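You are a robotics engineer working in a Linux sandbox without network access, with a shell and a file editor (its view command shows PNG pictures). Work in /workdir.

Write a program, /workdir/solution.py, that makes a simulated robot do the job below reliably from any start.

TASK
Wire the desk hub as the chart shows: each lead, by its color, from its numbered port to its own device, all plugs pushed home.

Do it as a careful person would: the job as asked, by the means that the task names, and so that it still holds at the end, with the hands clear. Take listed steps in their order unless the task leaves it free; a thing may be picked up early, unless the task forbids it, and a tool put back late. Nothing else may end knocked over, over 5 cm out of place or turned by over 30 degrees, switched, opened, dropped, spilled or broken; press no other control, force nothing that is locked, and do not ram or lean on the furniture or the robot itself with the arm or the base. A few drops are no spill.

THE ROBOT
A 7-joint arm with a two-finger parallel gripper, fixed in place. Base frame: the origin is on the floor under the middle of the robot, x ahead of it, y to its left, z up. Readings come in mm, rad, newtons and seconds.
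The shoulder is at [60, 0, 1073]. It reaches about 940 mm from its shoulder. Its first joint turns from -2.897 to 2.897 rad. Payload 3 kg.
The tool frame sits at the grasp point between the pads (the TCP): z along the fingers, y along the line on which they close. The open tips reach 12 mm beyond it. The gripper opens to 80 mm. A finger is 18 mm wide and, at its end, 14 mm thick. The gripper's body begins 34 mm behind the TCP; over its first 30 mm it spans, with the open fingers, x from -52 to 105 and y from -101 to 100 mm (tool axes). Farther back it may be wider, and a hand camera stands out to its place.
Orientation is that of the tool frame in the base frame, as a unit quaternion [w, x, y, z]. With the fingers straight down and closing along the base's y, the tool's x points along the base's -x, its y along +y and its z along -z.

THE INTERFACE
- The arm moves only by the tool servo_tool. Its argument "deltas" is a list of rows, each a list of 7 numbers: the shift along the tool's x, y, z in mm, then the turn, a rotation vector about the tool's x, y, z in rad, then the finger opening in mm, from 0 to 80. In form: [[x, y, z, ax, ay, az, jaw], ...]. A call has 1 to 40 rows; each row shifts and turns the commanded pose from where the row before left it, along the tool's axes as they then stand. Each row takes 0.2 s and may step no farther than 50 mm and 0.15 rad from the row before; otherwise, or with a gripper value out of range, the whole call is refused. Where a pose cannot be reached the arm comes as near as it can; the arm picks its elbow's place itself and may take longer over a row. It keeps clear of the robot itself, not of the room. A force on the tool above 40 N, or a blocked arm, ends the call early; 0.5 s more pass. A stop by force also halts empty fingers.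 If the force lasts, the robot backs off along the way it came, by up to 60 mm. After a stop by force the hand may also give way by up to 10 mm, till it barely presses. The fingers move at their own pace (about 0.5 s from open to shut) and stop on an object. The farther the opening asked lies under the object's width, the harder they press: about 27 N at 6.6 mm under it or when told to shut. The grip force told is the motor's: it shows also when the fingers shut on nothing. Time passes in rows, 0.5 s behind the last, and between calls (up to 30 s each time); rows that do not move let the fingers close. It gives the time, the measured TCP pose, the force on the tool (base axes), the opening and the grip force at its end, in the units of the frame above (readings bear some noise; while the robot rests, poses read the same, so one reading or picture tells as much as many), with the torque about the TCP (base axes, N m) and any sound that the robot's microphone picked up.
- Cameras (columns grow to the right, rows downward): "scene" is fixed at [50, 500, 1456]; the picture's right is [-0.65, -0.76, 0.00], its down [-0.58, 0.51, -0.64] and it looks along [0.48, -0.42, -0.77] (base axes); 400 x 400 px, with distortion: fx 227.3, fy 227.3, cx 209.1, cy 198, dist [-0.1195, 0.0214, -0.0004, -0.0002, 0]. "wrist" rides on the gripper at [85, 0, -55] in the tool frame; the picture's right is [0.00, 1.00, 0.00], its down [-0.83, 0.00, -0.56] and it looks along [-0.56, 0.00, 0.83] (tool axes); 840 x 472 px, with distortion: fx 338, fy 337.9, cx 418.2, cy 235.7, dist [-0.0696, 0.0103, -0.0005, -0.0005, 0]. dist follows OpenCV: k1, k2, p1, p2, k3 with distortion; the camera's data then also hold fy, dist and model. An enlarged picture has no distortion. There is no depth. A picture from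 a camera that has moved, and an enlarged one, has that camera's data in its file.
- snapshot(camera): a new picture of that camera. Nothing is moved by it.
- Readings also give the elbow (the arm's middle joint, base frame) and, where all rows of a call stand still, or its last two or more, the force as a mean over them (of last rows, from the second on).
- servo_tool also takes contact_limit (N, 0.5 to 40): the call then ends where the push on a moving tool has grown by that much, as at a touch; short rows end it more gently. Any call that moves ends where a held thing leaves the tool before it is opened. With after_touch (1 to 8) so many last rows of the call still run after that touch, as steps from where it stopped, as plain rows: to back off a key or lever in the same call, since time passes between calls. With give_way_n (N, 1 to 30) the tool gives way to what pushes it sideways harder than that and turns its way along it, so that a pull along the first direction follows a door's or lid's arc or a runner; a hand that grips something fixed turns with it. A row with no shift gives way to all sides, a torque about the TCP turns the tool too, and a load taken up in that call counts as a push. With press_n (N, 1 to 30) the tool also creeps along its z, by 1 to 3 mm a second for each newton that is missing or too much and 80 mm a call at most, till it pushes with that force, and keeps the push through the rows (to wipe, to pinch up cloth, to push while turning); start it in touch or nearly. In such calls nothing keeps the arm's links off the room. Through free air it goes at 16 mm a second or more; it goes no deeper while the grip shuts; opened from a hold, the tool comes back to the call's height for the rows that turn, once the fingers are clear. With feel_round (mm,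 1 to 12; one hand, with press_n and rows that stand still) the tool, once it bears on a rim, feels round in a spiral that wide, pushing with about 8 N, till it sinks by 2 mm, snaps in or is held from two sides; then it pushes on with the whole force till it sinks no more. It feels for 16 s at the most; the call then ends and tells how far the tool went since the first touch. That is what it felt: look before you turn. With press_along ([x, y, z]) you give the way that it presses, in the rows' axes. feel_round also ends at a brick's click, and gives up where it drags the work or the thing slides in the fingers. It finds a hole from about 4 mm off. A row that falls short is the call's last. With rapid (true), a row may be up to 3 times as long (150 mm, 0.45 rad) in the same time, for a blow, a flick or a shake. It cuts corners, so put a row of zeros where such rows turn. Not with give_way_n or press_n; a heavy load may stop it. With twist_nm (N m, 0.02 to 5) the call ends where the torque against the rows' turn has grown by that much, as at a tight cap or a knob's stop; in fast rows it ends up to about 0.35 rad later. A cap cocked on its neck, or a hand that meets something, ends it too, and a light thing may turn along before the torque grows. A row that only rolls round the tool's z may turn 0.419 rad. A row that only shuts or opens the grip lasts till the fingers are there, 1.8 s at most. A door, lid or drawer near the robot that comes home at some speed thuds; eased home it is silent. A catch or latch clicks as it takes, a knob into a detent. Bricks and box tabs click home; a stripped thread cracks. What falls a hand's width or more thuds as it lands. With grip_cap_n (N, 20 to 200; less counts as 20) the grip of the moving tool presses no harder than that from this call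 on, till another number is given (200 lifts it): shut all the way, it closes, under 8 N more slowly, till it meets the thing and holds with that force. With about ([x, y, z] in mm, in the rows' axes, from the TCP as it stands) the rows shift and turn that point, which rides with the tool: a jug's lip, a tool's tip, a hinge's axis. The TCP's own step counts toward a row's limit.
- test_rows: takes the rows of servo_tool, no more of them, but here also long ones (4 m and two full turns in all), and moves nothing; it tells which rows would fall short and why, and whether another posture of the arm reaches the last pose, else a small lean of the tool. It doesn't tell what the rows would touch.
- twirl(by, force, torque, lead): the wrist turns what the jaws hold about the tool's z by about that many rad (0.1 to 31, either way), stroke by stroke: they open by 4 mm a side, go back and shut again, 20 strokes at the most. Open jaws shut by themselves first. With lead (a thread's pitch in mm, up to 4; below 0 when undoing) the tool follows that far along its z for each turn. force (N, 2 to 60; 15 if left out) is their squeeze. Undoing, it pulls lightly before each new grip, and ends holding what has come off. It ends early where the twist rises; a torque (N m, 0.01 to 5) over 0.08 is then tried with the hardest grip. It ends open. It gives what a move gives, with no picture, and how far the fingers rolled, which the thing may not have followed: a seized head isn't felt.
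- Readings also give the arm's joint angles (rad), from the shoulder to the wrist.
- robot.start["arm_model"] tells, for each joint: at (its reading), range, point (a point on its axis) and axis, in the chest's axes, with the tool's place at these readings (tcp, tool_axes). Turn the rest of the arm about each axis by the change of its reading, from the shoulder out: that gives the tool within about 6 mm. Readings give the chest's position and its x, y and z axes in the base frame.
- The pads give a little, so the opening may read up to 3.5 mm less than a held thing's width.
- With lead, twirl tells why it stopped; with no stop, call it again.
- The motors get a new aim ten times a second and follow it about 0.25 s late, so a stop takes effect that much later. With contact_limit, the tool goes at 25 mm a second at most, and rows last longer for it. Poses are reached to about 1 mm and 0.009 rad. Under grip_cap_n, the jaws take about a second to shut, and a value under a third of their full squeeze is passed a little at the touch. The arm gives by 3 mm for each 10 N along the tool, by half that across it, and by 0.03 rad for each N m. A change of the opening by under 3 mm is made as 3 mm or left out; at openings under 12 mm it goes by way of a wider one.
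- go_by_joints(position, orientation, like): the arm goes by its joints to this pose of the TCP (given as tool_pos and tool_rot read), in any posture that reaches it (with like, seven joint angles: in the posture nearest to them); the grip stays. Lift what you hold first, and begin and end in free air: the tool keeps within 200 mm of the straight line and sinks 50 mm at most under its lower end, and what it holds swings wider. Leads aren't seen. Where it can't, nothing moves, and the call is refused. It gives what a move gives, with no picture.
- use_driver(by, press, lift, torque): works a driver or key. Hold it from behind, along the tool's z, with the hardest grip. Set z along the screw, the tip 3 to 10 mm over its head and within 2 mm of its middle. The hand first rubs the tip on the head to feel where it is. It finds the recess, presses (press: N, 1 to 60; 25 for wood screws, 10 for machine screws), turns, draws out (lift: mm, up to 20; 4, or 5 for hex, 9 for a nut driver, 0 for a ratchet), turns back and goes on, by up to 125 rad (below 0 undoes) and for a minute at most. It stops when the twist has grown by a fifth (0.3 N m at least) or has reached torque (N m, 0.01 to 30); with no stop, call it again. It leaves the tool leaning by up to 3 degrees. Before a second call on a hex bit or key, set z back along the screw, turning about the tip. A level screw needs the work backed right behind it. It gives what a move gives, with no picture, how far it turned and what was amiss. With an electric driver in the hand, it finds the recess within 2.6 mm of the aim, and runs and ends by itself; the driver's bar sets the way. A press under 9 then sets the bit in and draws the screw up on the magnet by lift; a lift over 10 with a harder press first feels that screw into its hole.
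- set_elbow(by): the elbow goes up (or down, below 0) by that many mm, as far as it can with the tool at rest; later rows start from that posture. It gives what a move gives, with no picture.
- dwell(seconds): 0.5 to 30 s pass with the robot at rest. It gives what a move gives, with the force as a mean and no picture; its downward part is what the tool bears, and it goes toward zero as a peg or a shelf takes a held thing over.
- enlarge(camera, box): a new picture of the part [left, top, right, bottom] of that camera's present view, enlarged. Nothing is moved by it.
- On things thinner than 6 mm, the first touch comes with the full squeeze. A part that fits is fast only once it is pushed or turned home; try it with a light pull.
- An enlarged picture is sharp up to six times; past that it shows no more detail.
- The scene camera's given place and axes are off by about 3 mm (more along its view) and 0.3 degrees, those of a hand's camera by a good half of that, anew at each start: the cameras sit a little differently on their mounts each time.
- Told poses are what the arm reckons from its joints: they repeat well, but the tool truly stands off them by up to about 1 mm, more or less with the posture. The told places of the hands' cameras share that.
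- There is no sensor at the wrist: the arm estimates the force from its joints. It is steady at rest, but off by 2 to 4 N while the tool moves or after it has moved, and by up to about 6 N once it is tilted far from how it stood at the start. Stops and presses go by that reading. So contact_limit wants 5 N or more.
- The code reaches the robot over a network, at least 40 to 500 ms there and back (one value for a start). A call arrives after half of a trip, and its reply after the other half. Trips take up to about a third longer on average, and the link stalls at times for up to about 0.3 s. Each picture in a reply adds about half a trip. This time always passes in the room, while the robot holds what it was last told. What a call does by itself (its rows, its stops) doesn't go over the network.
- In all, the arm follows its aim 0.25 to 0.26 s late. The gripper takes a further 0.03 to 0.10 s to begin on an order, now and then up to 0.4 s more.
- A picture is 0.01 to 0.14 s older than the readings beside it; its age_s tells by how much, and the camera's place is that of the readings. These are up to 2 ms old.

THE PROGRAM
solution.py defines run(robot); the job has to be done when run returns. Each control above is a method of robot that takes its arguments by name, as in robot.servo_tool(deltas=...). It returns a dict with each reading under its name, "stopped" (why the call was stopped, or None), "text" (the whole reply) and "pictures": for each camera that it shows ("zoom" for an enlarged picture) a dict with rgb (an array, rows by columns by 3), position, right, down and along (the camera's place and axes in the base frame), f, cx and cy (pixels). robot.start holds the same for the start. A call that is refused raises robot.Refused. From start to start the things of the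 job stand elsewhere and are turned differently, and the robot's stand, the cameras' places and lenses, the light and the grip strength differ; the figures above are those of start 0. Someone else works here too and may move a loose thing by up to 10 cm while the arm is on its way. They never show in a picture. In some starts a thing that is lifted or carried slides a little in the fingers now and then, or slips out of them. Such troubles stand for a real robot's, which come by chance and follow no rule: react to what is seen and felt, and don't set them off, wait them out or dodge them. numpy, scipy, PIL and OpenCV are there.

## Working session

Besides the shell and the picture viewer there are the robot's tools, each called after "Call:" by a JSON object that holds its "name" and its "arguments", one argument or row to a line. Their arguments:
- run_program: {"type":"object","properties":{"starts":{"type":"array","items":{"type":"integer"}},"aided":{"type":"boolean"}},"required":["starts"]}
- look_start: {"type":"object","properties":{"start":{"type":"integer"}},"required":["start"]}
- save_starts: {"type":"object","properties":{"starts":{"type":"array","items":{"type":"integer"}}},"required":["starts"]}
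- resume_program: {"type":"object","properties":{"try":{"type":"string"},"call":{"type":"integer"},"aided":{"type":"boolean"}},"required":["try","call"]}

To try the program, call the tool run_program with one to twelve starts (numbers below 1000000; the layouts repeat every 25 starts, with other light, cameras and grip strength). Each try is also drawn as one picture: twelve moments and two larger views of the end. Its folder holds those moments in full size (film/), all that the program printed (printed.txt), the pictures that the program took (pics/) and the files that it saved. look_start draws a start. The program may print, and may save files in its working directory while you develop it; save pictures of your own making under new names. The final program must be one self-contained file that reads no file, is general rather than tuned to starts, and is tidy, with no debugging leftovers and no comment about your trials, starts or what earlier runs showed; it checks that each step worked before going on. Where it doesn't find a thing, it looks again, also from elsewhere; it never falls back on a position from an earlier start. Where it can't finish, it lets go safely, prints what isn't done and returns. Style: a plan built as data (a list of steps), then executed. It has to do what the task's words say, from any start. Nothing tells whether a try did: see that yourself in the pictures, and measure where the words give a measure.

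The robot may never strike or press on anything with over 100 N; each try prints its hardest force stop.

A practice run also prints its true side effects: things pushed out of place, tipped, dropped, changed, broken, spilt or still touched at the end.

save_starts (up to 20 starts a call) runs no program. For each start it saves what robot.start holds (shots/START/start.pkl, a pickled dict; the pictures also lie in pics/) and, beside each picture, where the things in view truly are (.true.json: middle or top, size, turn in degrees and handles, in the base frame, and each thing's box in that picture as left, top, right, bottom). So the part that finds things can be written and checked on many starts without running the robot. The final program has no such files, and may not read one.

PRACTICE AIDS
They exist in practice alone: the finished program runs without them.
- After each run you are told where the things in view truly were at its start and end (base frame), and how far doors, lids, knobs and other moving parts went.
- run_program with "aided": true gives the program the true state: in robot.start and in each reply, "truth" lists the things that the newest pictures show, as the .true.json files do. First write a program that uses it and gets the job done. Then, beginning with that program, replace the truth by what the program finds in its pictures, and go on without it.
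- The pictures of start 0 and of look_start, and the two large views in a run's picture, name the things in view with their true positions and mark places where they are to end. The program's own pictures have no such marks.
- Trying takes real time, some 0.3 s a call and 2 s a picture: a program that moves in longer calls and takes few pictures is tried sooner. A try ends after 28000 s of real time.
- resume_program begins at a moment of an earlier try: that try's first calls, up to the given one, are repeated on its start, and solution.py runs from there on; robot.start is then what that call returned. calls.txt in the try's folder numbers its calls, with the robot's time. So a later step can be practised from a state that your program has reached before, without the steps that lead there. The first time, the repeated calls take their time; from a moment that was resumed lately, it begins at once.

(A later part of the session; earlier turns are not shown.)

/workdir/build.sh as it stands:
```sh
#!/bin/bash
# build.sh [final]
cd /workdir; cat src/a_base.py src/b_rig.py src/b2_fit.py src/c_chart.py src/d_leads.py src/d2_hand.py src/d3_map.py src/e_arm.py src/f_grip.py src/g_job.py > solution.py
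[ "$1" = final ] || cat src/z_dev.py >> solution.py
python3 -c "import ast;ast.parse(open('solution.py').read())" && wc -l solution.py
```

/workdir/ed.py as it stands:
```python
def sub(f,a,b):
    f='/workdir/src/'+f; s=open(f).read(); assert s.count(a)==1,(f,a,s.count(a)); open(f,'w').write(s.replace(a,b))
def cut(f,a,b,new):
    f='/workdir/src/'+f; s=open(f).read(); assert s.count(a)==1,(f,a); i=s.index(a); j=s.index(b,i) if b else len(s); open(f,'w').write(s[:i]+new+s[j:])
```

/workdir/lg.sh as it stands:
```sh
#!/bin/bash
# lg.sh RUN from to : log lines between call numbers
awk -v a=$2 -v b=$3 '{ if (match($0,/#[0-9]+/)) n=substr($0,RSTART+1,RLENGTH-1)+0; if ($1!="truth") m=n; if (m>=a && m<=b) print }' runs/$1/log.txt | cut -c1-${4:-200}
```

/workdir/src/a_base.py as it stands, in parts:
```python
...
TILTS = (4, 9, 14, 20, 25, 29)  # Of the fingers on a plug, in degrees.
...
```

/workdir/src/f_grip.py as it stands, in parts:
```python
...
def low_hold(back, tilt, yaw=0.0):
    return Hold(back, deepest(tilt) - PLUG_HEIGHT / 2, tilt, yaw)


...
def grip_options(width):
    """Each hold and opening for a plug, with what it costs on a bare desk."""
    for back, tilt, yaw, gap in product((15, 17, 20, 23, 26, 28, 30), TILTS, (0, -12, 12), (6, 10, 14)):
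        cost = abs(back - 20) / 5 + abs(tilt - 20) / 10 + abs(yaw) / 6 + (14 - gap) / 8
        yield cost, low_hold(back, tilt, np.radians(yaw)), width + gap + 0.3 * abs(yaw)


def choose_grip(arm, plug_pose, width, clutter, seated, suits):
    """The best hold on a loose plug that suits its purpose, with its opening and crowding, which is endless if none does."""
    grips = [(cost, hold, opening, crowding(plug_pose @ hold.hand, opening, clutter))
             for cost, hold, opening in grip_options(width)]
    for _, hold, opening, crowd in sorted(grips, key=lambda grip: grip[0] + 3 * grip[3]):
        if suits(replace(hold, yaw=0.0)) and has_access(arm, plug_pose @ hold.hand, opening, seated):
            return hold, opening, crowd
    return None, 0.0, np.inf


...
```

View /workdir/view/a.png

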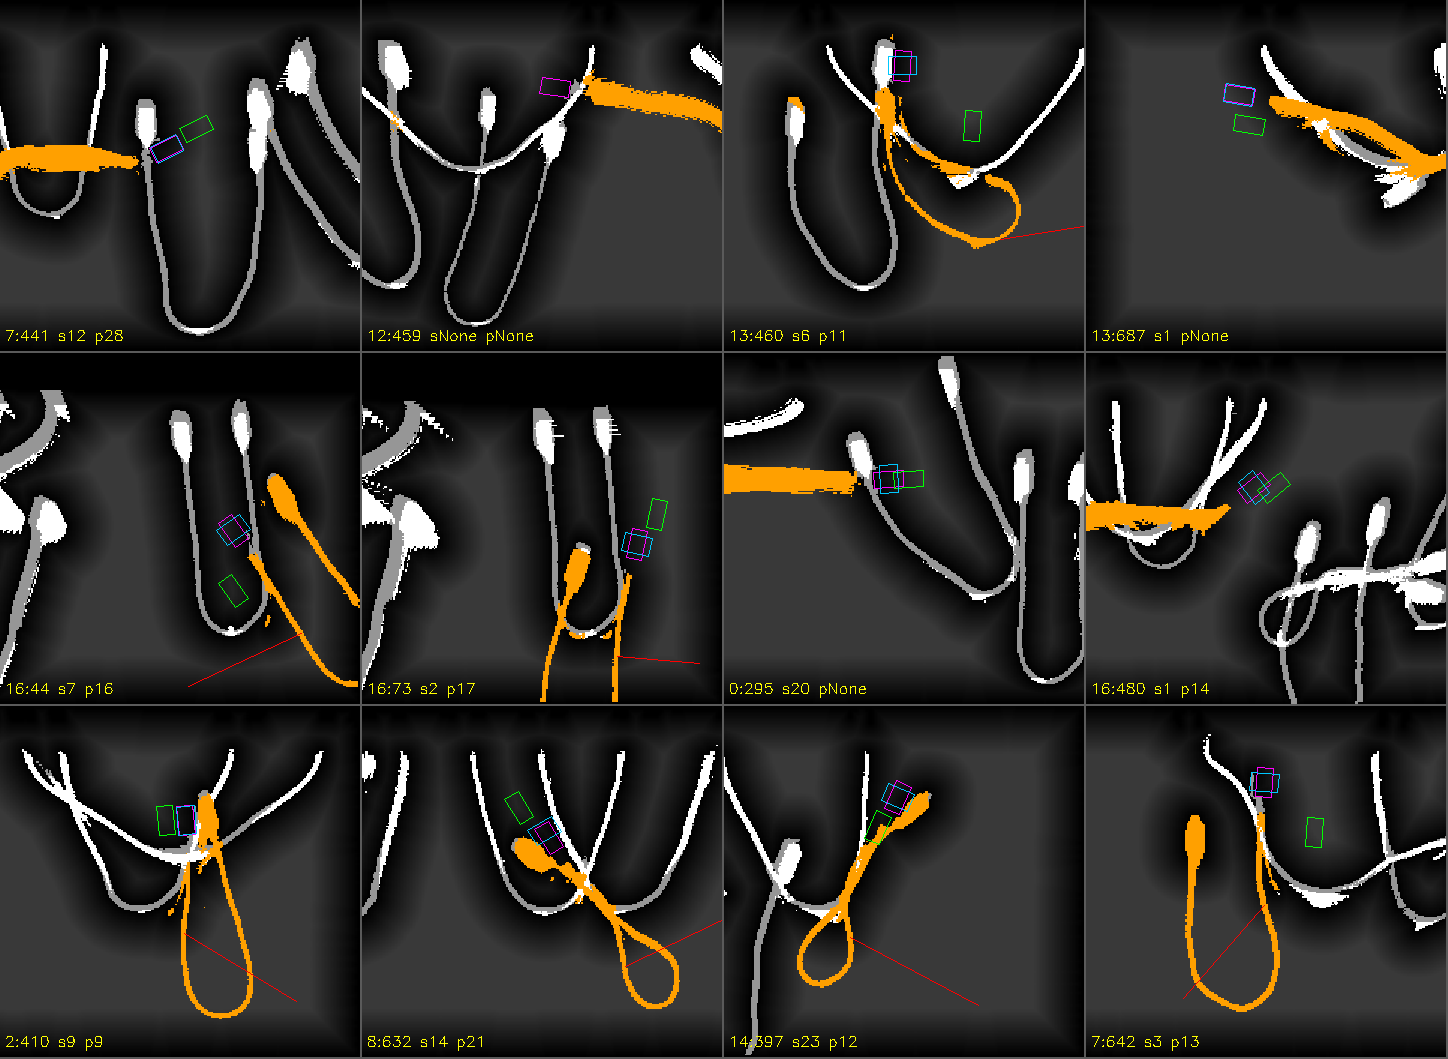

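```bash
cd /workdir; cat > e1.py <<'E'
from ed import *
cut('f_grip.py','''    for back, tilt, yaw, gap in product(''','''def choose_grip''','''    for back, tilt, degrees, gap in product((15, 17, 20, 23, 26, 28, 30), TILTS, (0, -12, 12, -26, 26), (6, 10, 14)):
        cost = abs(back - 20) * (1 + abs(degrees) / 26) / 5 + abs(tilt - 20) / 10 + abs(degrees) / 6 + (14 - gap) / 8
        yaw = np.radians(degrees)
        yield cost, low_hold(back, tilt, yaw), (width + 18 * abs(np.sin(yaw))) / np.cos(yaw) + gap


''')
E
python3 e1.py; python3 t18.py 015 7:441 12:459 13:687 16:480; ./build.sh
```

```text
7:441 red port 1 crowd 2.0 False slide (11.8, [24.0, -37.0], 26) pull (27.7, [22.0, 52.0])
12:459 orange port 6 crowd 12.2 False slide None pull None
13:687 yellow CARDS crowd 7.4 False slide (0.8, [-37.0, -12.0], -9) pull None
16:480 red port 1 crowd 4.5 False slide (0.6, [0.0, -24.0], -52) pull (14.2, [38.0, 98.0])
1752 solution.py
```

Call:
{"name": "run_program", "arguments": {
  "starts": [7,12,13,16,2,8,1,3,5,6,11,15],
  "aided": true
}}

```text
start 7: the program ran to its end; ended at 1457 s after 791 calls; force stops 2, the hardest at 51 N; side effects: none; picture: runs/017_start7/film.png
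truly, at the start (base frame, mm): red lead middle [240.0, 510.0, 742.0]; red wide plug middle [290.0, 629.0, 745.0], turned 12.0 degrees; red small plug middle [231.0, 616.0, 745.0], turned 12.0 degrees; yellow lead middle [-29.0, 503.0, 742.0]; yellow wide plug middle [13.0, 620.0, 745.0], turned -5.0 degrees; yellow small plug middle [-47.0, 624.0, 745.0], turned -5.0 degrees; white lead middle [28.0, 427.0, 742.0]; white wide plug middle [123.0, 505.0, 745.0], turned -37.0 degrees; white small plug middle [75.0, 541.0, 745.0], turned -37.0 degrees; green lead middle [579.0, 451.0, 742.0]; green wide plug middle [552.0, 572.0, 745.0], turned -1.0 degrees; green small plug middle [612.0, 569.0, 745.0], turned -1.0 degrees; orange lead middle [282.0, 437.0, 742.0]; orange wide plug middle [291.0, 560.0, 745.0], turned -18.0 degrees; orange small plug middle [347.0, 540.0, 745.0], turned -18.0 degrees; blue lead middle [423.0, 511.0, 742.0]
truly, at the end (base frame, mm): red lead middle [49.0, 542.0, 756.0]; red wide plug middle [175.0, 640.0, 776.0], turned 0.0 degrees; red small plug middle [-81.0, 639.0, 776.0], turned 1.0 degrees; yellow lead middle [105.0, 546.0, 762.0]; yellow wide plug middle [243.0, 640.0, 776.0], turned -1.0 degrees; yellow small plug middle [7.0, 639.0, 776.0], turned 0.0 degrees; white lead middle [153.0, 524.0, 754.0]; white wide plug middle [209.0, 640.0, 776.0], turned 0.0 degrees; white small plug middle [95.0, 641.0, 776.0], turned 0.0 degrees; green lead middle [350.0, 526.0, 757.0]; green wide plug middle [277.0, 640.0, 776.0], turned 0.0 degrees; green small plug middle [425.0, 639.0, 776.0], turned 0.0 degrees; orange lead middle [430.0, 528.0, 756.0]; orange wide plug middle [345.0, 640.0, 776.0], turned 0.0 degrees; orange small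 plug middle [513.0, 639.0, 776.0], turned 0.0 degrees; blue lead middle [458.0, 549.0, 756.0]
All six leads are plugged in.

start 12: the program ran to its end; ended at 1031 s after 671 calls; force stops 2, the hardest at 78 N; side effects: none; picture: runs/017_start12/film.png
truly, at the start (base frame, mm): red lead middle [551.0, 293.0, 742.0]; red wide plug middle [649.0, 367.0, 745.0], turned -40.0 degrees; red small plug middle [602.0, 405.0, 745.0], turned -38.0 degrees; yellow lead middle [315.0, 495.0, 742.0]; yellow wide plug middle [416.0, 566.0, 745.0], turned -41.0 degrees; yellow small plug middle [370.0, 604.0, 745.0], turned -41.0 degrees; white lead middle [381.0, 286.0, 742.0]; white wide plug middle [486.0, 352.0, 745.0], turned -44.0 degrees; white small plug middle [443.0, 393.0, 745.0], turned -44.0 degrees; green lead middle [753.0, 30.0, 742.0]; green wide plug middle [804.0, 143.0, 745.0], turned -40.0 degrees; orange lead middle [541.0, 203.0, 744.0]; orange wide plug middle [610.0, 302.0, 747.0], turned -54.0 degrees; orange small plug middle [654.0, 259.0, 745.0], turned -50.0 degrees; blue lead middle [674.0, 82.0, 742.0]; blue wide plug middle [669.0, 205.0, 745.0], turned -11.0 degrees
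truly, at the end (base frame, mm): red lead middle [468.0, 455.0, 757.0]; red wide plug middle [612.0, 435.0, 776.0], turned -46.0 degrees; red small plug middle [430.0, 615.0, 776.0], turned -44.0 degrees; yellow lead middle [499.0, 404.0, 757.0]; yellow wide plug middle [660.0, 387.0, 776.0], turned -45.0 degrees; yellow small plug middle [492.0, 553.0, 776.0], turned -45.0 degrees; white lead middle [515.0, 369.0, 754.0]; white wide plug middle [636.0, 411.0, 776.0], turned -45.0 degrees; white small plug middle [556.0, 492.0, 776.0], turned -45.0 degrees; green lead middle [673.0, 220.0, 755.0]; green wide plug middle [684.0, 363.0, 776.0], turned -44.0 degrees; green small plug middle [788.0, 257.0, 776.0], turned -45.0 degrees; orange lead middle [711.0, 177.0, 757.0]; orange wide plug middle [732.0, 315.0, 776.0], turned -45.0 degrees; orange small plug middle [850.0, 195.0, 776.0], turned -45.0 degrees; blue lead middle [737.0, 194.0, 760.0]
All six leads are plugged in.

start 13: the program ran to its end; ended at 818 s after 572 calls; force stops 1, the hardest at 40 N; side effects: none; picture: runs/017_start13/film.png
truly, at the start (base frame, mm): red lead middle [293.0, -356.0, 745.0]; red wide plug middle [308.0, -476.0, 745.0], turned -160.0 degrees; red small plug middle [364.0, -454.0, 745.0], turned -160.0 degrees; yellow lead middle [449.0, -167.0, 742.0]; yellow wide plug middle [501.0, -279.0, 745.0], turned -141.0 degrees; yellow small plug middle [547.0, -241.0, 745.0], turned -141.0 degrees; white lead middle [251.0, -281.0, 742.0]; white wide plug middle [345.0, -363.0, 745.0], turned -117.0 degrees; white small plug middle [372.0, -309.0, 745.0], turned -117.0 degrees; green lead middle [-87.0, -558.0, 742.0]; green wide plug middle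 [10.0, -634.0, 745.0], turned -142.0 degrees; green small plug middle [-38.0, -670.0, 745.0], turned -142.0 degrees; orange lead middle [153.0, -371.0, 742.0]; orange wide plug middle [229.0, -468.0, 745.0], turned -156.0 degrees; orange small plug middle [174.0, -491.0, 745.0], turned -156.0 degrees; blue lead middle [52.0, -489.0, 742.0]
truly, at the end (base frame, mm): red lead middle [376.0, -323.0, 759.0]; red wide plug middle [364.0, -471.0, 775.0], turned -134.0 degrees; red small plug middle [544.0, -289.0, 776.0], turned -134.0 degrees; yellow lead middle [337.0, -357.0, 760.0]; yellow wide plug middle [316.0, -519.0, 776.0], turned -135.0 degrees; yellow small plug middle [482.0, -351.0, 776.0], turned -135.0 degrees; white lead middle [316.0, -362.0, 755.0]; white wide plug middle [340.0, -494.0, 776.0], turned -136.0 degrees; white small plug middle [421.0, -414.0, 776.0], turned -135.0 degrees; green lead middle [160.0, -513.0, 758.0]; green wide plug middle [292.0, -543.0, 776.0], turned -134.0 degrees; green small plug middle [187.0, -647.0, 776.0], turned -135.0 degrees; orange lead middle [105.0, -570.0, 757.0]; orange wide plug middle [244.0, -591.0, 776.0], turned -135.0 degrees; orange small plug middle [124.0, -709.0, 776.0], turned -135.0 degrees; blue lead middle [100.0, -607.0, 757.0]
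All six leads are plugged in.

start 16: the program ran to its end; ended at 952 s after 629 calls; force stops 0; side effects: none; picture: runs/017_start16/film.png
truly, at the start (base frame, mm): red lead middle [232.0, 560.0, 745.0]; red wide plug middle [335.0, 627.0, 745.0], turned -5.0 degrees; red small plug middle [275.0, 631.0, 745.0], turned -5.0 degrees; yellow lead middle [2.0, 428.0, 742.0]; yellow wide plug middle [0.0, 552.0, 745.0], turned 15.0 degrees; yellow small plug middle [-57.0, 536.0, 745.0], turned 15.0 degrees; white lead middle [168.0, 446.0, 742.0]; white wide plug middle [184.0, 569.0, 745.0], turned 7.0 degrees; white small plug middle [124.0, 562.0, 745.0], turned 7.0 degrees; green lead middle [607.0, 397.0, 743.0]; green wide plug middle [514.0, 479.0, 746.0], turned 35.0 degrees; green small plug middle [565.0, 512.0, 745.0], turned 34.0 degrees; orange lead middle [261.0, 387.0, 742.0]; orange wide plug middle [268.0, 510.0, 745.0], turned -17.0 degrees; orange small plug middle [325.0, 492.0, 745.0], turned -17.0 degrees; blue lead middle [508.0, 461.0, 742.0]
truly, at the end (base frame, mm): red lead middle [33.0, 546.0, 758.0]; red wide plug middle [175.0, 640.0, 776.0], turned 0.0 degrees; red small plug middle [-81.0, 639.0, 776.0], turned 0.0 degrees; yellow lead middle [126.0, 536.0, 759.0]; yellow wide plug middle [243.0, 640.0, 776.0], turned 0.0 degrees; yellow small plug middle [7.0, 639.0, 776.0], turned 0.0 degrees; white lead middle [150.0, 524.0, 755.0]; white wide plug middle [210.0, 640.0, 776.0], turned 2.0 degrees; white small plug middle [95.0, 641.0, 776.0], turned 0.0 degrees; green lead middle [369.0, 528.0, 759.0]; green wide plug middle [277.0, 640.0, 776.0], turned 0.0 degrees; green small plug middle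 [425.0, 639.0, 776.0], turned 0.0 degrees; orange lead middle [410.0, 532.0, 757.0]; orange wide plug middle [345.0, 640.0, 776.0], turned 0.0 degrees; orange small plug middle [513.0, 639.0, 776.0], turned -1.0 degrees; blue lead middle [457.0, 550.0, 755.0]
All six leads are plugged in.

start 2: the program ran to its end; ended at 979 s after 612 calls; force stops 0; side effects: none; picture: runs/017_start2/film.png
truly, at the start (base frame, mm): red lead middle [506.0, 181.0, 742.0]; red wide plug middle [606.0, 253.0, 745.0], turned -40.0 degrees; red small plug middle [559.0, 291.0, 745.0], turned -40.0 degrees; yellow lead middle [334.0, 457.0, 742.0]; yellow wide plug middle [443.0, 515.0, 745.0], turned -48.0 degrees; yellow small plug middle [402.0, 559.0, 745.0], turned -48.0 degrees; white lead middle [406.0, 345.0, 742.0]; white wide plug middle [526.0, 376.0, 745.0], turned -61.0 degrees; white small plug middle [498.0, 429.0, 745.0], turned -61.0 degrees; green lead middle [700.0, -129.0, 743.0]; green wide plug middle [723.0, -8.0, 745.0], turned -24.0 degrees; green small plug middle [777.0, -35.0, 746.0], turned -26.0 degrees; orange lead middle [632.0, 158.0, 742.0]; orange wide plug middle [696.0, 263.0, 745.0], turned -45.0 degrees; orange small plug middle [738.0, 220.0, 745.0], turned -45.0 degrees; blue lead middle [764.0, -20.0, 742.0]
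truly, at the end (base frame, mm): red lead middle [463.0, 377.0, 758.0]; red wide plug middle [612.0, 364.0, 776.0], turned -45.0 degrees; red small plug middle [430.0, 544.0, 776.0], turned -44.0 degrees; yellow lead middle [498.0, 339.0, 760.0]; yellow wide plug middle [660.0, 316.0, 776.0], turned -45.0 degrees; yellow small plug middle [492.0, 482.0, 776.0], turned -45.0 degrees; white lead middle [502.0, 319.0, 755.0]; white wide plug middle [636.0, 340.0, 776.0], turned -46.0 degrees; white small plug middle [556.0, 421.0, 776.0], turned -45.0 degrees; green lead middle [651.0, 166.0, 757.0]; green wide plug middle [684.0, 292.0, 776.0], turned -44.0 degrees; green small plug middle [788.0, 187.0, 776.0], turned -45.0 degrees; orange lead middle [725.0, 129.0, 768.0]; orange wide plug middle [732.0, 244.0, 776.0], turned 135.0 degrees; orange small plug middle [850.0, 125.0, 776.0], turned -45.0 degrees; blue lead middle [747.0, 102.0, 754.0]
All six leads are plugged in.

start 8: the program ran to its end; ended at 1826 s after 1195 calls; force stops 3, the hardest at 56 N; side effects: none; picture: runs/017_start8/film.png
truly, at the start (base frame, mm): red lead middle [205.0, -377.0, 744.0]; red wide plug middle [250.0, -484.0, 745.0], turned -149.0 degrees; red small plug middle [301.0, -452.0, 745.0], turned -149.0 degrees; yellow lead middle [417.0, -214.0, 742.0]; yellow wide plug middle [455.0, -332.0, 745.0], turned -148.0 degrees; yellow small plug middle [505.0, -299.0, 745.0], turned -148.0 degrees; white lead middle [110.0, -354.0, 742.0]; white wide plug middle [212.0, -424.0, 745.0], turned -111.0 degrees; white small plug middle [233.0, -368.0, 745.0], turned -111.0 degrees; orange lead middle [161.0, -473.0, 742.0]; orange wide plug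 middle [252.0, -562.0, 745.0], turned -158.0 degrees; blue lead middle [56.0, -591.0, 744.0]; wiring chart middle [437.0, -672.0, 912.0], turned -129.0 degrees
truly, at the end (base frame, mm): red lead middle [346.0, -366.0, 754.0]; red small plug middle [509.0, -324.0, 776.0], turned -134.0 degrees; yellow lead middle [297.0, -396.0, 755.0]; yellow small plug middle [447.0, -386.0, 776.0], turned -135.0 degrees; white lead middle [263.0, -408.0, 754.0]; green lead middle [7.0, -637.0, 750.0]; green wide plug middle [-35.0, -546.0, 749.0], turned 51.0 degrees; green small plug middle [151.0, -682.0, 776.0], turned -135.0 degrees; orange lead middle [73.0, -616.0, 756.0]; orange small plug middle [89.0, -744.0, 776.0], turned -135.0 degrees; blue lead middle [68.0, -641.0, 759.0]; blue small plug middle [28.0, -807.0, 776.0], turned -136.0 degrees
DEV TIME LIMIT 11

start 1: the program ran to its end; ended at 1023 s after 562 calls; force stops 1, the hardest at 41 N; side effects: none; picture: runs/017_start1/film.png
truly, at the start (base frame, mm): red lead middle [451.0, 287.0, 742.0]; red wide plug middle [568.0, 327.0, 745.0], turned -57.0 degrees; red small plug middle [535.0, 376.0, 745.0], turned -57.0 degrees; yellow lead middle [282.0, 380.0, 742.0]; yellow wide plug middle [393.0, 435.0, 745.0], turned -49.0 degrees; yellow small plug middle [353.0, 480.0, 745.0], turned -49.0 degrees; white lead middle [411.0, 170.0, 740.0]; white wide plug middle [518.0, 235.0, 745.0], turned -43.0 degrees; white small plug middle [472.0, 277.0, 746.0], turned -47.0 degrees; green lead middle [711.0, -43.0, 742.0]; green wide plug middle [752.0, 73.0, 745.0], turned -34.0 degrees; green small plug middle [801.0, 39.0, 745.0], turned -34.0 degrees; orange lead middle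 [598.0, 144.0, 742.0]; orange wide plug middle [620.0, 265.0, 745.0], turned -23.0 degrees; orange small plug middle [671.0, 241.0, 745.0], turned -34.0 degrees; blue lead middle [645.0, 135.0, 744.0]
truly, at the end (base frame, mm): red lead middle [452.0, 455.0, 755.0]; red wide plug middle [612.0, 435.0, 776.0], turned -45.0 degrees; red small plug middle [430.0, 615.0, 776.0], turned -44.0 degrees; yellow lead middle [504.0, 396.0, 760.0]; yellow wide plug middle [660.0, 387.0, 776.0], turned -45.0 degrees; yellow small plug middle [492.0, 553.0, 776.0], turned -45.0 degrees; white lead middle [511.0, 371.0, 756.0]; white wide plug middle [636.0, 411.0, 776.0], turned -45.0 degrees; white small plug middle [556.0, 492.0, 776.0], turned -45.0 degrees; green lead middle [655.0, 231.0, 757.0]; green wide plug middle [684.0, 363.0, 776.0], turned -45.0 degrees; green small plug middle [788.0, 257.0, 776.0], turned -45.0 degrees; orange lead middle [714.0, 175.0, 754.0]; orange wide plug middle [732.0, 315.0, 776.0], turned -45.0 degrees; orange small plug middle [850.0, 195.0, 776.0], turned -45.0 degrees; blue lead middle [747.0, 173.0, 758.0]
All six leads are plugged in.

start 3: the program ran to its end; ended at 891 s after 536 calls; force stops 0; side effects: none; picture: runs/017_start3/film.png
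truly, at the start (base frame, mm): red lead middle [180.0, 414.0, 743.0]; red wide plug middle [238.0, 527.0, 745.0], turned -19.0 degrees; red small plug middle [181.0, 530.0, 745.0], turned -17.0 degrees; yellow lead middle [-22.0, 460.0, 742.0]; yellow wide plug middle [12.0, 579.0, 745.0], turned -2.0 degrees; yellow small plug middle [-48.0, 580.0, 745.0], turned -2.0 degrees; white lead middle [109.0, 437.0, 742.0]; white wide plug middle [112.0, 562.0, 745.0], turned 11.0 degrees; white small plug middle [54.0, 547.0, 745.0], turned 13.0 degrees; green lead middle [608.0, 419.0, 742.0]; green wide plug middle [539.0, 521.0, 745.0], turned 20.0 degrees; green small plug middle [596.0, 540.0, 745.0], turned 20.0 degrees; orange lead middle [323.0, 395.0, 742.0]; orange wide plug middle [281.0, 511.0, 745.0], turned 6.0 degrees; orange small plug middle [341.0, 516.0, 745.0], turned 6.0 degrees; blue lead middle [422.0, 483.0, 742.0]
truly, at the end (base frame, mm): red lead middle [85.0, 556.0, 761.0]; red wide plug middle [175.0, 640.0, 776.0], turned 0.0 degrees; red small plug middle [-78.0, 638.0, 773.0], turned 8.0 degrees; yellow lead middle [112.0, 542.0, 761.0]; yellow wide plug middle [243.0, 640.0, 776.0], turned 0.0 degrees; yellow small plug middle [7.0, 639.0, 776.0], turned 0.0 degrees; white lead middle [164.0, 530.0, 759.0]; white wide plug middle [209.0, 640.0, 776.0], turned -1.0 degrees; white small plug middle [95.0, 641.0, 776.0], turned 0.0 degrees; green lead middle [350.0, 526.0, 758.0]; green wide plug middle [277.0, 640.0, 776.0], turned 0.0 degrees; green small plug middle [425.0, 639.0, 776.0], turned 0.0 degrees; orange lead middle [429.0, 528.0, 756.0]; orange wide plug middle [345.0, 640.0, 776.0], turned 0.0 degrees; orange small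 plug middle [513.0, 639.0, 776.0], turned 0.0 degrees; blue lead middle [458.0, 550.0, 757.0]
All six leads are plugged in.

start 5: the program ran to its end; ended at 830 s after 567 calls; force stops 0; side effects: none; picture: runs/017_start5/film.png
truly, at the start (base frame, mm): red lead middle [459.0, 274.0, 742.0]; red wide plug middle [574.0, 316.0, 745.0], turned -58.0 degrees; red small plug middle [541.0, 364.0, 745.0], turned -51.0 degrees; yellow lead middle [305.0, 415.0, 742.0]; yellow wide plug middle [378.0, 514.0, 745.0], turned -22.0 degrees; yellow small plug middle [322.0, 536.0, 745.0], turned -22.0 degrees; white lead middle [398.0, 274.0, 744.0]; white wide plug middle [461.0, 381.0, 745.0], turned -16.0 degrees; white small plug middle [403.0, 398.0, 745.0], turned -15.0 degrees; green lead middle [693.0, -65.0, 742.0]; green wide plug middle [714.0, 57.0, 745.0], turned -24.0 degrees; green small plug middle [768.0, 32.0, 745.0], turned -24.0 degrees; orange lead middle [482.0, 143.0, 742.0]; orange wide plug middle [566.0, 234.0, 745.0], turned -57.0 degrees; orange small plug middle [598.0, 183.0, 745.0], turned -57.0 degrees; blue lead middle [576.0, 60.0, 742.0]
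truly, at the end (base frame, mm): red lead middle [431.0, 411.0, 759.0]; red wide plug middle [577.0, 399.0, 775.0], turned -44.0 degrees; red small plug middle [395.0, 580.0, 776.0], turned -44.0 degrees; yellow lead middle [463.0, 372.0, 760.0]; yellow wide plug middle [624.0, 352.0, 776.0], turned -46.0 degrees; yellow small plug middle [457.0, 518.0, 776.0], turned -45.0 degrees; white lead middle [468.0, 350.0, 755.0]; white wide plug middle [601.0, 376.0, 776.0], turned -46.0 degrees; white small plug middle [520.0, 457.0, 776.0], turned -45.0 degrees; green lead middle [619.0, 196.0, 758.0]; green wide plug middle [649.0, 328.0, 776.0], turned -45.0 degrees; green small plug middle [753.0, 222.0, 776.0], turned -45.0 degrees; orange lead middle [677.0, 140.0, 756.0]; orange wide plug middle [697.0, 280.0, 776.0], turned -45.0 degrees; orange small plug middle [815.0, 160.0, 776.0], turned -45.0 degrees; blue lead middle [713.0, 135.0, 757.0]
All six leads are plugged in.

start 6: the program ran to its end; ended at 1087 s after 585 calls; force stops 0; side effects: none; picture: runs/017_start6/film.png
truly, at the start (base frame, mm): red lead middle [325.0, 460.0, 742.0]; red wide plug middle [359.0, 579.0, 745.0], turned -2.0 degrees; red small plug middle [299.0, 580.0, 745.0], turned -2.0 degrees; yellow lead middle [77.0, 313.0, 742.0]; yellow wide plug middle [121.0, 428.0, 745.0], turned -7.0 degrees; yellow small plug middle [61.0, 434.0, 745.0], turned -7.0 degrees; white lead middle [234.0, 338.0, 742.0]; white wide plug middle [221.0, 461.0, 745.0], turned 20.0 degrees; white small plug middle [164.0, 441.0, 745.0], turned 20.0 degrees; green lead middle [580.0, 309.0, 743.0]; green wide plug middle [613.0, 423.0, 746.0], turned -33.0 degrees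; green small plug middle [667.0, 400.0, 745.0], turned -31.0 degrees; orange lead middle [422.0, 349.0, 742.0]; orange wide plug middle [374.0, 463.0, 745.0], turned 9.0 degrees; orange small plug middle [434.0, 471.0, 745.0], turned 9.0 degrees; blue lead middle [532.0, 401.0, 743.0]
truly, at the end (base frame, mm): red lead middle [145.0, 492.0, 757.0]; red wide plug middle [275.0, 590.0, 776.0], turned 0.0 degrees; red small plug middle [19.0, 589.0, 776.0], turned 0.0 degrees; yellow lead middle [226.0, 486.0, 760.0]; yellow wide plug middle [343.0, 590.0, 776.0], turned 0.0 degrees; yellow small plug middle [107.0, 589.0, 776.0], turned 0.0 degrees; white lead middle [254.0, 474.0, 755.0]; white wide plug middle [309.0, 590.0, 776.0], turned 0.0 degrees; white small plug middle [195.0, 591.0, 776.0], turned 0.0 degrees; green lead middle [480.0, 492.0, 767.0]; green wide plug middle [377.0, 590.0, 776.0], turned 1.0 degrees; green small plug middle [525.0, 589.0, 776.0], turned 0.0 degrees; orange lead middle [484.0, 505.0, 758.0]; orange wide plug middle [445.0, 590.0, 776.0], turned 0.0 degrees; orange small plug middle [613.0, 589.0, 776.0], turned -1.0 degrees; blue lead middle [549.0, 500.0, 757.0]
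All six leads are plugged in.

start 11: the program ran to its end; ended at 948 s after 560 calls; force stops 0; side effects: none; picture: runs/017_start11/film.png
truly, at the start (base frame, mm): red lead middle [478.0, 158.0, 742.0]; red wide plug middle [563.0, 247.0, 745.0], turned -30.0 degrees; red small plug middle [510.0, 276.0, 745.0], turned -30.0 degrees; yellow lead middle [334.0, 341.0, 744.0]; yellow wide plug middle [395.0, 457.0, 745.0], turned -13.0 degrees; yellow small plug middle [328.0, 455.0, 745.0], turned -25.0 degrees; white lead middle [373.0, 321.0, 743.0]; white wide plug middle [485.0, 347.0, 745.0], turned -48.0 degrees; white small plug middle [469.0, 409.0, 745.0], turned -62.0 degrees; green lead middle [629.0, -35.0, 742.0]; green wide plug middle [732.0, 33.0, 745.0], turned -71.0 degrees; green small plug middle [750.0, -24.0, 745.0], turned -71.0 degrees; orange lead middle [571.0, 104.0, 743.0]; orange wide plug middle [636.0, 211.0, 745.0], turned -45.0 degrees; orange small plug middle [676.0, 166.0, 746.0], turned -45.0 degrees; blue lead middle [672.0, 107.0, 742.0]
truly, at the end (base frame, mm): red lead middle [474.0, 376.0, 758.0]; red wide plug middle [612.0, 364.0, 776.0], turned -45.0 degrees; red small plug middle [430.0, 544.0, 776.0], turned -44.0 degrees; yellow lead middle [504.0, 331.0, 761.0]; yellow wide plug middle [660.0, 316.0, 776.0], turned -46.0 degrees; yellow small plug middle [492.0, 482.0, 776.0], turned -45.0 degrees; white lead middle [541.0, 293.0, 755.0]; white wide plug middle [636.0, 340.0, 776.0], turned -45.0 degrees; white small plug middle [556.0, 421.0, 776.0], turned -45.0 degrees; green lead middle [655.0, 160.0, 758.0]; green wide plug middle [684.0, 292.0, 776.0], turned -44.0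 degrees; green small plug middle [788.0, 187.0, 776.0], turned -45.0 degrees; orange lead middle [713.0, 105.0, 755.0]; orange wide plug middle [732.0, 244.0, 776.0], turned -45.0 degrees; orange small plug middle [850.0, 124.0, 776.0], turned -45.0 degrees; blue lead middle [746.0, 102.0, 757.0]
All six leads are plugged in.

start 15: the program ran to its end; ended at 1102 s after 683 calls; force stops 0; side effects: none; picture: runs/017_start15/film.png
truly, at the start (base frame, mm): red lead middle [457.0, 340.0, 747.0]; red wide plug middle [578.0, 333.0, 745.0], turned -79.0 degrees; red small plug middle [564.0, 392.0, 745.0], turned -79.0 degrees; yellow lead middle [295.0, 432.0, 742.0]; yellow wide plug middle [395.0, 504.0, 745.0], turned -41.0 degrees; yellow small plug middle [349.0, 542.0, 745.0], turned -41.0 degrees; white lead middle [423.0, 275.0, 742.0]; white wide plug middle [473.0, 389.0, 745.0], turned -10.0 degrees; white small plug middle [414.0, 399.0, 745.0], turned -10.0 degrees; green lead middle [754.0, -18.0, 742.0]; green wide plug middle [757.0, 105.0, 745.0], turned -15.0 degrees; green small plug middle [814.0, 88.0, 745.0], turned -15.0 degrees; orange lead middle [595.0, 244.0, 742.0]; orange wide plug middle [681.0, 333.0, 745.0], turned -58.0 degrees; orange small plug middle [712.0, 281.0, 745.0], turned -58.0 degrees; blue lead middle [664.0, 159.0, 742.0]
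truly, at the end (base frame, mm): red lead middle [479.0, 443.0, 759.0]; red wide plug middle [612.0, 435.0, 776.0], turned -45.0 degrees; red small plug middle [431.0, 614.0, 776.0], turned -41.0 degrees; yellow lead middle [503.0, 397.0, 760.0]; yellow wide plug middle [660.0, 387.0, 776.0], turned -45.0 degrees; yellow small plug middle [492.0, 553.0, 776.0], turned -45.0 degrees; white lead middle [508.0, 376.0, 755.0]; white wide plug middle [636.0, 411.0, 776.0], turned -46.0 degrees; white small plug middle [555.0, 492.0, 775.0], turned -45.0 degrees; green lead middle [655.0, 231.0, 757.0]; green wide plug middle [684.0, 363.0, 776.0], turned -45.0 degrees; green small plug middle [788.0, 257.0, 776.0], turned -45.0 degrees; orange lead middle [713.0, 176.0, 754.0]; orange wide plug middle [732.0, 315.0, 776.0], turned -45.0 degrees; orange small plug middle [850.0, 195.0, 776.0], turned -45.0 degrees; blue lead middle [746.0, 173.0, 759.0]
All six leads are plugged in.
```

```bash
cd /workdir; cp -r src src_017; python3 sm.py 017 -b 8 7 12 13 1 3 | cut -c1-200; python3 t14.py 017 | cut -c1-400
```

```text
== 8
   ok: yCA~ yCA= bp5~ bp5= bFA~ bFA= gMI~ gMI= gp4~ gp4= wLI~ wLI=
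186 white>port2~to(-151,100) (-141,66,6@19 m.003) b20t4y0 CROWD10 SLIDE#198 [-156,66@-71 -205,103 c2.9 x
   ok: wp2~ wp2=
234 red>port1~to(-106,51) (-72,40,6@-14 m.003) b17t20y0 CROWD3 SLIDE#246 [-86,44@-14 -135,68 c3.9 x
   ok: rp1= oVI~ oVI= op6~ op6= oVI op6 rDR rp1
430 white>LIGHT (-130,291,5@69 m.002) b30t4y-12 CROWD13 SLIDE#448 [-140,279@-21 -250,218@-21] c4.7 STOP#453 x
457 white>LIGHT (-133,293,5@75 m.003) b30t4y-12 CROWD12 PULL#469 [-203,197@9 -282,100 c5.3 w2.9 x
   ok: wLI wp2
531 green>port4 (-46,-299,5@-23 m.004) b17t29y0 CROWD4 SLIDE#544 [-59,-293@-23 -168,-281 c2.3 x
553 green>port4 (-131,-282,7@102 m.078) ERR[-14.2,-0.1,0.4,179.4] b17t25y-26 CROWD2 w16.3 H[0,0.4,1.4,p6,e0.60] MISS H[0,0.1,2.3,p4,e0.58] feel MISS H[2,-0.5,7.0,p-1,e0.15] ASKEW lay_down x
598 green>port4 (-150,-181,8@-117 m.022) b30t4y0 w17.0 H[7,0.5,-2.2,p16,e0.10] ASKEW lay_down x
630 green>port4 survey NOTFOUND true[-119.6   -6.5    9.7] x
661 green>port4 survey NOTFOUND true[-119.6   -6.5    9.7] x
   seats #694 green>port4:None
   ok: gMI
720 blue>FAN (-111,-95,5@34 m.007) b30t29y12 CROWD21 SLIDE#732 [-119,-108@-56 -119,-132 c10.0 STOP#738 x
742 blue>FAN (-92,-142,6@7 m.004) b28t29y0 CROWD13 SLIDE#754 [-106,-143@-0 -118,-118 c9.6 x
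   ok: bFA
789 blue>port5 (-99,-92,6@69 m.004) b15t9y0 CROWD25 SLIDE#801 [-110,-103@-21 -146,-66 c2.1 STOP#806 x
810 blue>port5 (-109,-84,6@76 m.003) b17t29y12 CROWD10 SLIDE#822 [-112,-97@-14 -136,-73 c4.5 x
   ok: bp5
860 yellow>port3 (-35,294,6@-10 m.003) b20t29y0 CROWD2 w16.2 OK
893 yellow>CARDS (-92,382,5@81 m.003) b17t29y-26 CROWD3 SLIDE#906 [-94,367@-9 -131,355 c0.8 x
   ok: yCA
942 green>port4 survey NOTFOUND true[-192.4 -126.     8.7] PULL#973 [-190,-209@70 -182,-246 c4.3 w2.4 x
985 green>port4 survey (-176,-157,9@6 m.104) b23t4y0 CROWD6 w10.6 turn_over x
1036 green>port4 (-214,-134,8@45 m.074) b28t14y0 CROWD2 w10.6 turn_over x
1055 green>port4 (-236,-128,8@78 m.056) ERR[-14.4,0.6,0.8,176.7] b30t4y-12 w10.9 turn_over x
1075 green>port4 (-244,-131,7@80 m.051) ERR[-14.6,1.6,0.4,157.5] b30t4y0 SLIDE#1088 [-247,-145@-10 -247,-169@-10] c0.6 x
   seats #1107 green>port4:None
1107 green>port4 (-244,-151,8@84 m.047) ERR[-13.8,1.1,0.3,157.6] b30t4y0 CROWD2 w10.6 turn_over x
1128 green>port4 (-267,-148,8@92 m.052) ERR[-14.4,1.2,1.1,177.0] b30t4y0 CROWD2 w10.6 turn_over x
1149 green>port4 (-274,-148,8@98 m.050) ERR[-14.5,-0.,0.2,177.3] b30t4y-12 w10.6 turn_over x
1170 green>port4 (-278,-164,8@120 m.054) ERR[-14.3,0.7,0.9,86.1] NOGRIP PULL#1183 [-215,-211@-62 -193,-248 c3.4 w2.6 x
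== 7
   ok: gp4~ gp4= gMI~ gMI=
84 yellow>CARDS~to(-150,335) (-16,306,6@-5 m.004) NOGRIP PULL#98 [-74,311@-5 -171,318 c2.8 w2.2 x
   ok: yCA~ yCA~ yp3~ yp3= oVI~ oVI=
198 orange>port6~to(-106,-24) (-81,-35,6@-18 m.007) b15t29y-12 CROWD10 SLIDE#210 [-101,-30@-0 -137,-54 c3.4 x
   ok: op6~ op6= bp5~ bp5= bFA~ bFA= rp1~ rp1= rDR~ rDR= wp2 wLI rDR
424 red>port1 (-132,-25,6@-63 m.008) b30t4y26 CROWD21 SLIDE#443 [-144,-14@27 -192,-26 c10.6 STOP#448 x
452 red>port1 (-140,-25,6@-66 m.008) b15t14y-26 CROWD15 SLIDE#464 [-151,-14@24 -199,-26 c15.4 STOP#469 x
473 red>port1 (-147,-25,6@-68 m.007) b15t14y-26 CROWD13 blocked z25.4 x
495 red>port1 (-147,-25,6@-68 m.007) b15t14y-26 CROWD13 SLIDE#508 [-157,-13@22 -194,-25@22] c18.7 x
517 red>port1 (-154,-21,6@-76 m.010) b15t14y-26 CROWD13 w16.4 H[1,0.2,1.1,p7,e0.77] OK
   seats #788 
   ok: bFA bp5 oVI op6 yp3 yCA gp4 gMI
== 12
   ok: yp3~ yp3= yCA~ yCA= wLI~ wLI=
106 orange>port6~to(-90,32) (-97,-10,7@-9 m.006) b23t4y0 CROWD6 SLIDE#118 [-112,-14@81 -185,-75 c3.3 STOP#124 x
128 orange>port6~to(-90,32) (-102,-18,6@-11 m.004) b15t29y-26 CROWD5 SLIDE#141 [-116,-14@-11 -189,-63 c5.7 x
   ok: op6~ oVI~ oVI= gMI~ gMI= rp1~ rp1= rDR rp1 bFA bp5
365 green>port4 (-72,-256,6@8 m.005) b20t20y0 w16.0 tug#380 tug#381 tug#383 CARRYFAIL lay_down tug#387 tug#388 tug#390 CARRYFAIL x
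396 green>port4 (-105,-47,16@48 m.042) b17t4y-26 CROWD6 SLIDE#408 [-113,-57@-42 -125,27 c5.1 STOP#413 x
   ok: gp4 gMI oVI
507 orange>port6 (-77,132,10@70 m.019) ERR[-14.2,-0.,0.3,7.0] b17t29y-26 CROWD11 w16.4 H[3,0.1,1.0,p6,e0.26] OK
   seats #668 
   ok: wp2 wLI yp3 yCA
== 13
   ok: yp3~ yp3= yCA~ yCA= wLI~ wLI=
105 white>port2~to(-61,171) (-91,152,6@18 m.009) b20t4y-26 CROWD10 SLIDE#117 [-89,151@18 -175,261 c7.3 STOP#122 x
   seats #569 
   ok: wp2~ wp2= gp4~ gp4= rp1~ rp1= rDR~ rDR= rDR rp1 bFA bp5 oVI op6 gp4 gMI wp2 wLI yp3 yCA
== 1
   ok: yCA~ yCA= yp3~ yp3= bp5~ bp5=
106 white>LIGHT~to(-180,86) (-211,72,5@-2 m.003) b20t4y0 CROWD11 SLIDE#119 [-225,78@88 -225,103 c7.2 STOP#125 x
129 white>LIGHT~to(-180,86) (-210,73,6@-1 m.004) b20t4y0 CROWD11 SLIDE#142 [-223,80@89 -236,104 c10.0 x
152 white>LIGHT~to(-180,86) (-216,83,6@3 m.003) b15t29y0 CROWD5 w13.2 lay_down x
   ok: rDR rp1 oVI op6 wLI wp2 bFA
379 blue>port5 (-21,-117,6@21 m.002) b23t29y0 CROWD3 SLIDE#397 [-31,-122@-0 -141,-231 c4.4 x
   seats #559 
   ok: bp5 yp3 yCA gp4 gMI
== 3
   ok: yCA~ yCA= gp4~ gp4= gMI~ gMI= bp5~ bp5= rDR rp1 bFA bp5 oVI op6 gp4 gMI wp2
394 white>LIGHT (-94,211,6@19 m.016) b20t9y26 CROWD14 PULL#406 [-183,171@38 -265,148 c5.9 w2.1 x
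   ok: wLI
444 yellow>port3 (-62,248,6@-2 m.004) b15t4y-26 w16.2 LOST#458 CARRYFAIL lay_down x
   ok: yp3
488 yellow>CARDS (-116,374,6@73 m.003) b20t20y0 w12.9 OK reseat
   seats #533 red>DRIVE:7.00
1 ws(-195,87)+18+38[rDR]; ws(-176,126)+74+38[rp1]
2 gw(-222,-226)+11+23[bp5]; gs(-212,-302)+52+118[bp5]; gs(-160,-184)+28-5[bFA]
3 
5 
6 gw(-182,-254)+23-97[bFA]; gw(-159,-351)+17+48[bp5]
7 ow(-130,4)+22-3[rp1]
8 bw(-161,4)-14-31[op6~]; bw(-175,-27)+25-49[oVI]; ww(-166,96)+36+16[rDR]; ws(-195,164)+33+124[rDR]; ws(-148,295)+13-18[rp1]; gw(-118,-5)-40-114[bFA]; gw(-162,-132)-30+6[bp5]
11 
12 ow(-110,40)+32+44[rp1]; ww(-165,117)+16-67[oVI]
13 
15 
16 ww(-88,76)-18-18[rp1~]; ww(-106,58)-1-25[rDR~]; rs(-63,-75)-35+42[wp2]; gw(-211,-246)+48+72[bp5]; gw(-164,-173)+32-8[bFA]
n 22 sum 1260
```

```bash
cd /workdir; for a in "12 118 126" "12 409 414" "8 449 455" "7 444 449" "13 118 123" "8 545 551" "8 199 204"; do set -- $a; ./lg.sh 017_start$1 $2 $3 190 | grep -E "servo"; echo; done
```

```text
      #121 t171 servo p[-112.2  -14.3   92.1] F[-1.1 -0.6  1.9] w0.0    
      #122 t173 servo p[-112.8  -14.6   38.3] F[ 0.4  0.  -0.9] w0.0    
      #123 t176 servo p[-112.7  -14.3   25.2] F[-1.6  0.4  2.6] w0.0 {'contact_limit': 6}  stopped in row 10: the force on the tool changed by as much as was asked; the commanded pose now li
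      #124 t177 servo p[-121.1  -22.2   24.8] F[-0.4  0.2  2.9] w0.0 {'press_n': 9}  stopped in row 5: the force on the tool passed its limit at 42 N (the readings are from after the stop); 
      #125 t178 servo p[-121.3  -22.3   24.9] F[-0.8  0.4  1.8] w0.0    
      #126 t180 servo p[-121.2  -22.2   54.6] F[0.5 0.2 0.3] w0.0    

      #410 t616 servo p[-113.2  -58.3  101.8] F[ 0.1 -1.2  0.3] w0.0    
      #411 t617 servo p[-113.9  -57.2   48.6] F[-0.1  0.1 -0.5] w0.0    
      #412 t620 servo p[-112.6  -57.5   35.7] F[ 0.1 -0.8  1.9] w0.0 {'contact_limit': 6}  stopped in row 11: the force on the tool changed by as much as was asked; the commanded pose now li
      #413 t625 servo p[-123.1   19.3   23.4] F[-1.5 -1.5  0.9] w0.1 {'press_n': 9}  stopped in row 22: the force on the tool passed its limit at 78 N (the readings are from after the stop);
      #414 t626 servo p[-122.8   19.1   23.5] F[-0.7 -1.4 -0.7] w0.0    

      #450 t653 servo p[-140.2  278.8   89.4] F[-0.5 -1.9 -0.1] w0.0    
      #451 t654 servo p[-140.3  278.9   37.5] F[-0.4 -1.3  1. ] w0.0    
      #452 t657 servo p[-139.8  278.8   24.6] F[-1.8 -2.   1.4] w0.0 {'contact_limit': 6}  stopped in row 11: the force on the tool changed by as much as was asked; the commanded pose now li
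      #453 t658 servo p[-142.7  277.3   24.8] F[-0.4 -3.   0.8] w0.2 {'press_n': 9}  stopped in row 3: the force on the tool passed its limit at 40 N (the readings are from after the stop); 
      #454 t659 servo p[-142.4  277.4   25. ] F[-0.2 -2.9  0.6] w0.0    
      #455 t661 servo p[-142.4  277.5   54.5] F[-1.5 -1.3 -0.8] w0.0    

      #445 t781 servo p[-144.2  -15.6   91. ] F[0.6 1.  0.8] w0.0    
      #446 t782 servo p[-143.6  -14.4   38. ] F[0.5 1.5 1.4] w0.0    
      #447 t786 servo p[-143.3  -13.8   25.5] F[-0.8  1.   2.6] w0.0 {'contact_limit': 6}  stopped in row 11: the force on the tool changed by as much as was asked; the commanded pose now li
      #448 t788 servo p[-151.8  -15.6   25.3] F[-0.3  1.1  2.2] w0.0 {'press_n': 9}  stopped in row 5: the force on the tool passed its limit at 40 N (the readings are from after the stop); 
      #449 t790 servo p[-150.3  -16.8   25.2] F[0.2 1.2 2.2] w0.2    

      #119 t153 servo p[-90.  151.7  90.5] F[ 1.8  1.6 -0.4] w0.0    
      #120 t154 servo p[-89.6 151.8  37.2] F[ 2.1 -1.8 -1.7] w0.0    
      #121 t157 servo p[-89.9 152.2  24.4] F[ 1.8 -2.2  1. ] w0.0 {'contact_limit': 6}   
      #122 t159 servo p[-104.   170.5   24.5] F[ 1.  -0.4  2. ] w0.0 {'press_n': 9}  stopped in row 8: the force on the tool passed its limit at 40 N (the readings are from after the stop); 
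      #123 t160 servo p[-103.9  170.4   24.5] F[ 1.7 -0.7 -0.1] w0.0    

      #546 t803 servo p[ -59.1 -293.8   88. ] F[-0.5 -1.5 -0.9] w0.0    
      #547 t804 servo p[ -59.4 -293.6   35.8] F[-1.1 -2.3 -0.6] w0.0    
      #548 t807 servo p[ -58.8 -293.6   22.9] F[-0.9 -2.6  1.1] w0.0 {'contact_limit': 6}  stopped in row 11: the force on the tool changed by as much as was asked; the commanded pose now li
      #549 t814 servo p[-169.2 -281.    15.5] F[-0.5 -1.6  0.6] w0.0 {'press_n': 9}   
      #550 t814 servo p[-169.3 -281.1   15.5] F[-0.6 -1.7  0.3] w0.0    
      #551 t816 servo p[-169.2 -280.8   45.3] F[-0.8 -1.5 -0.9] w0.0    

      #201 t281 servo p[-156.    67.4   89.9] F[-1.1 -0.1 -0.1] w0.0    
      #202 t283 servo p[-156.8   66.8   37.2] F[-1.9 -0.1  1. ] w0.0    
      #203 t286 servo p[-156.5   66.8   24.7] F[-1.7 -1.   0.4] w0.0 {'contact_limit': 6}  stopped in row 10: the force on the tool changed by as much as was asked; the commanded pose now li
      #204 t289 servo p[-204.8  104.    21. ] F[-2.7  0.1  0.9] w0.0 {'press_n': 9}   
```

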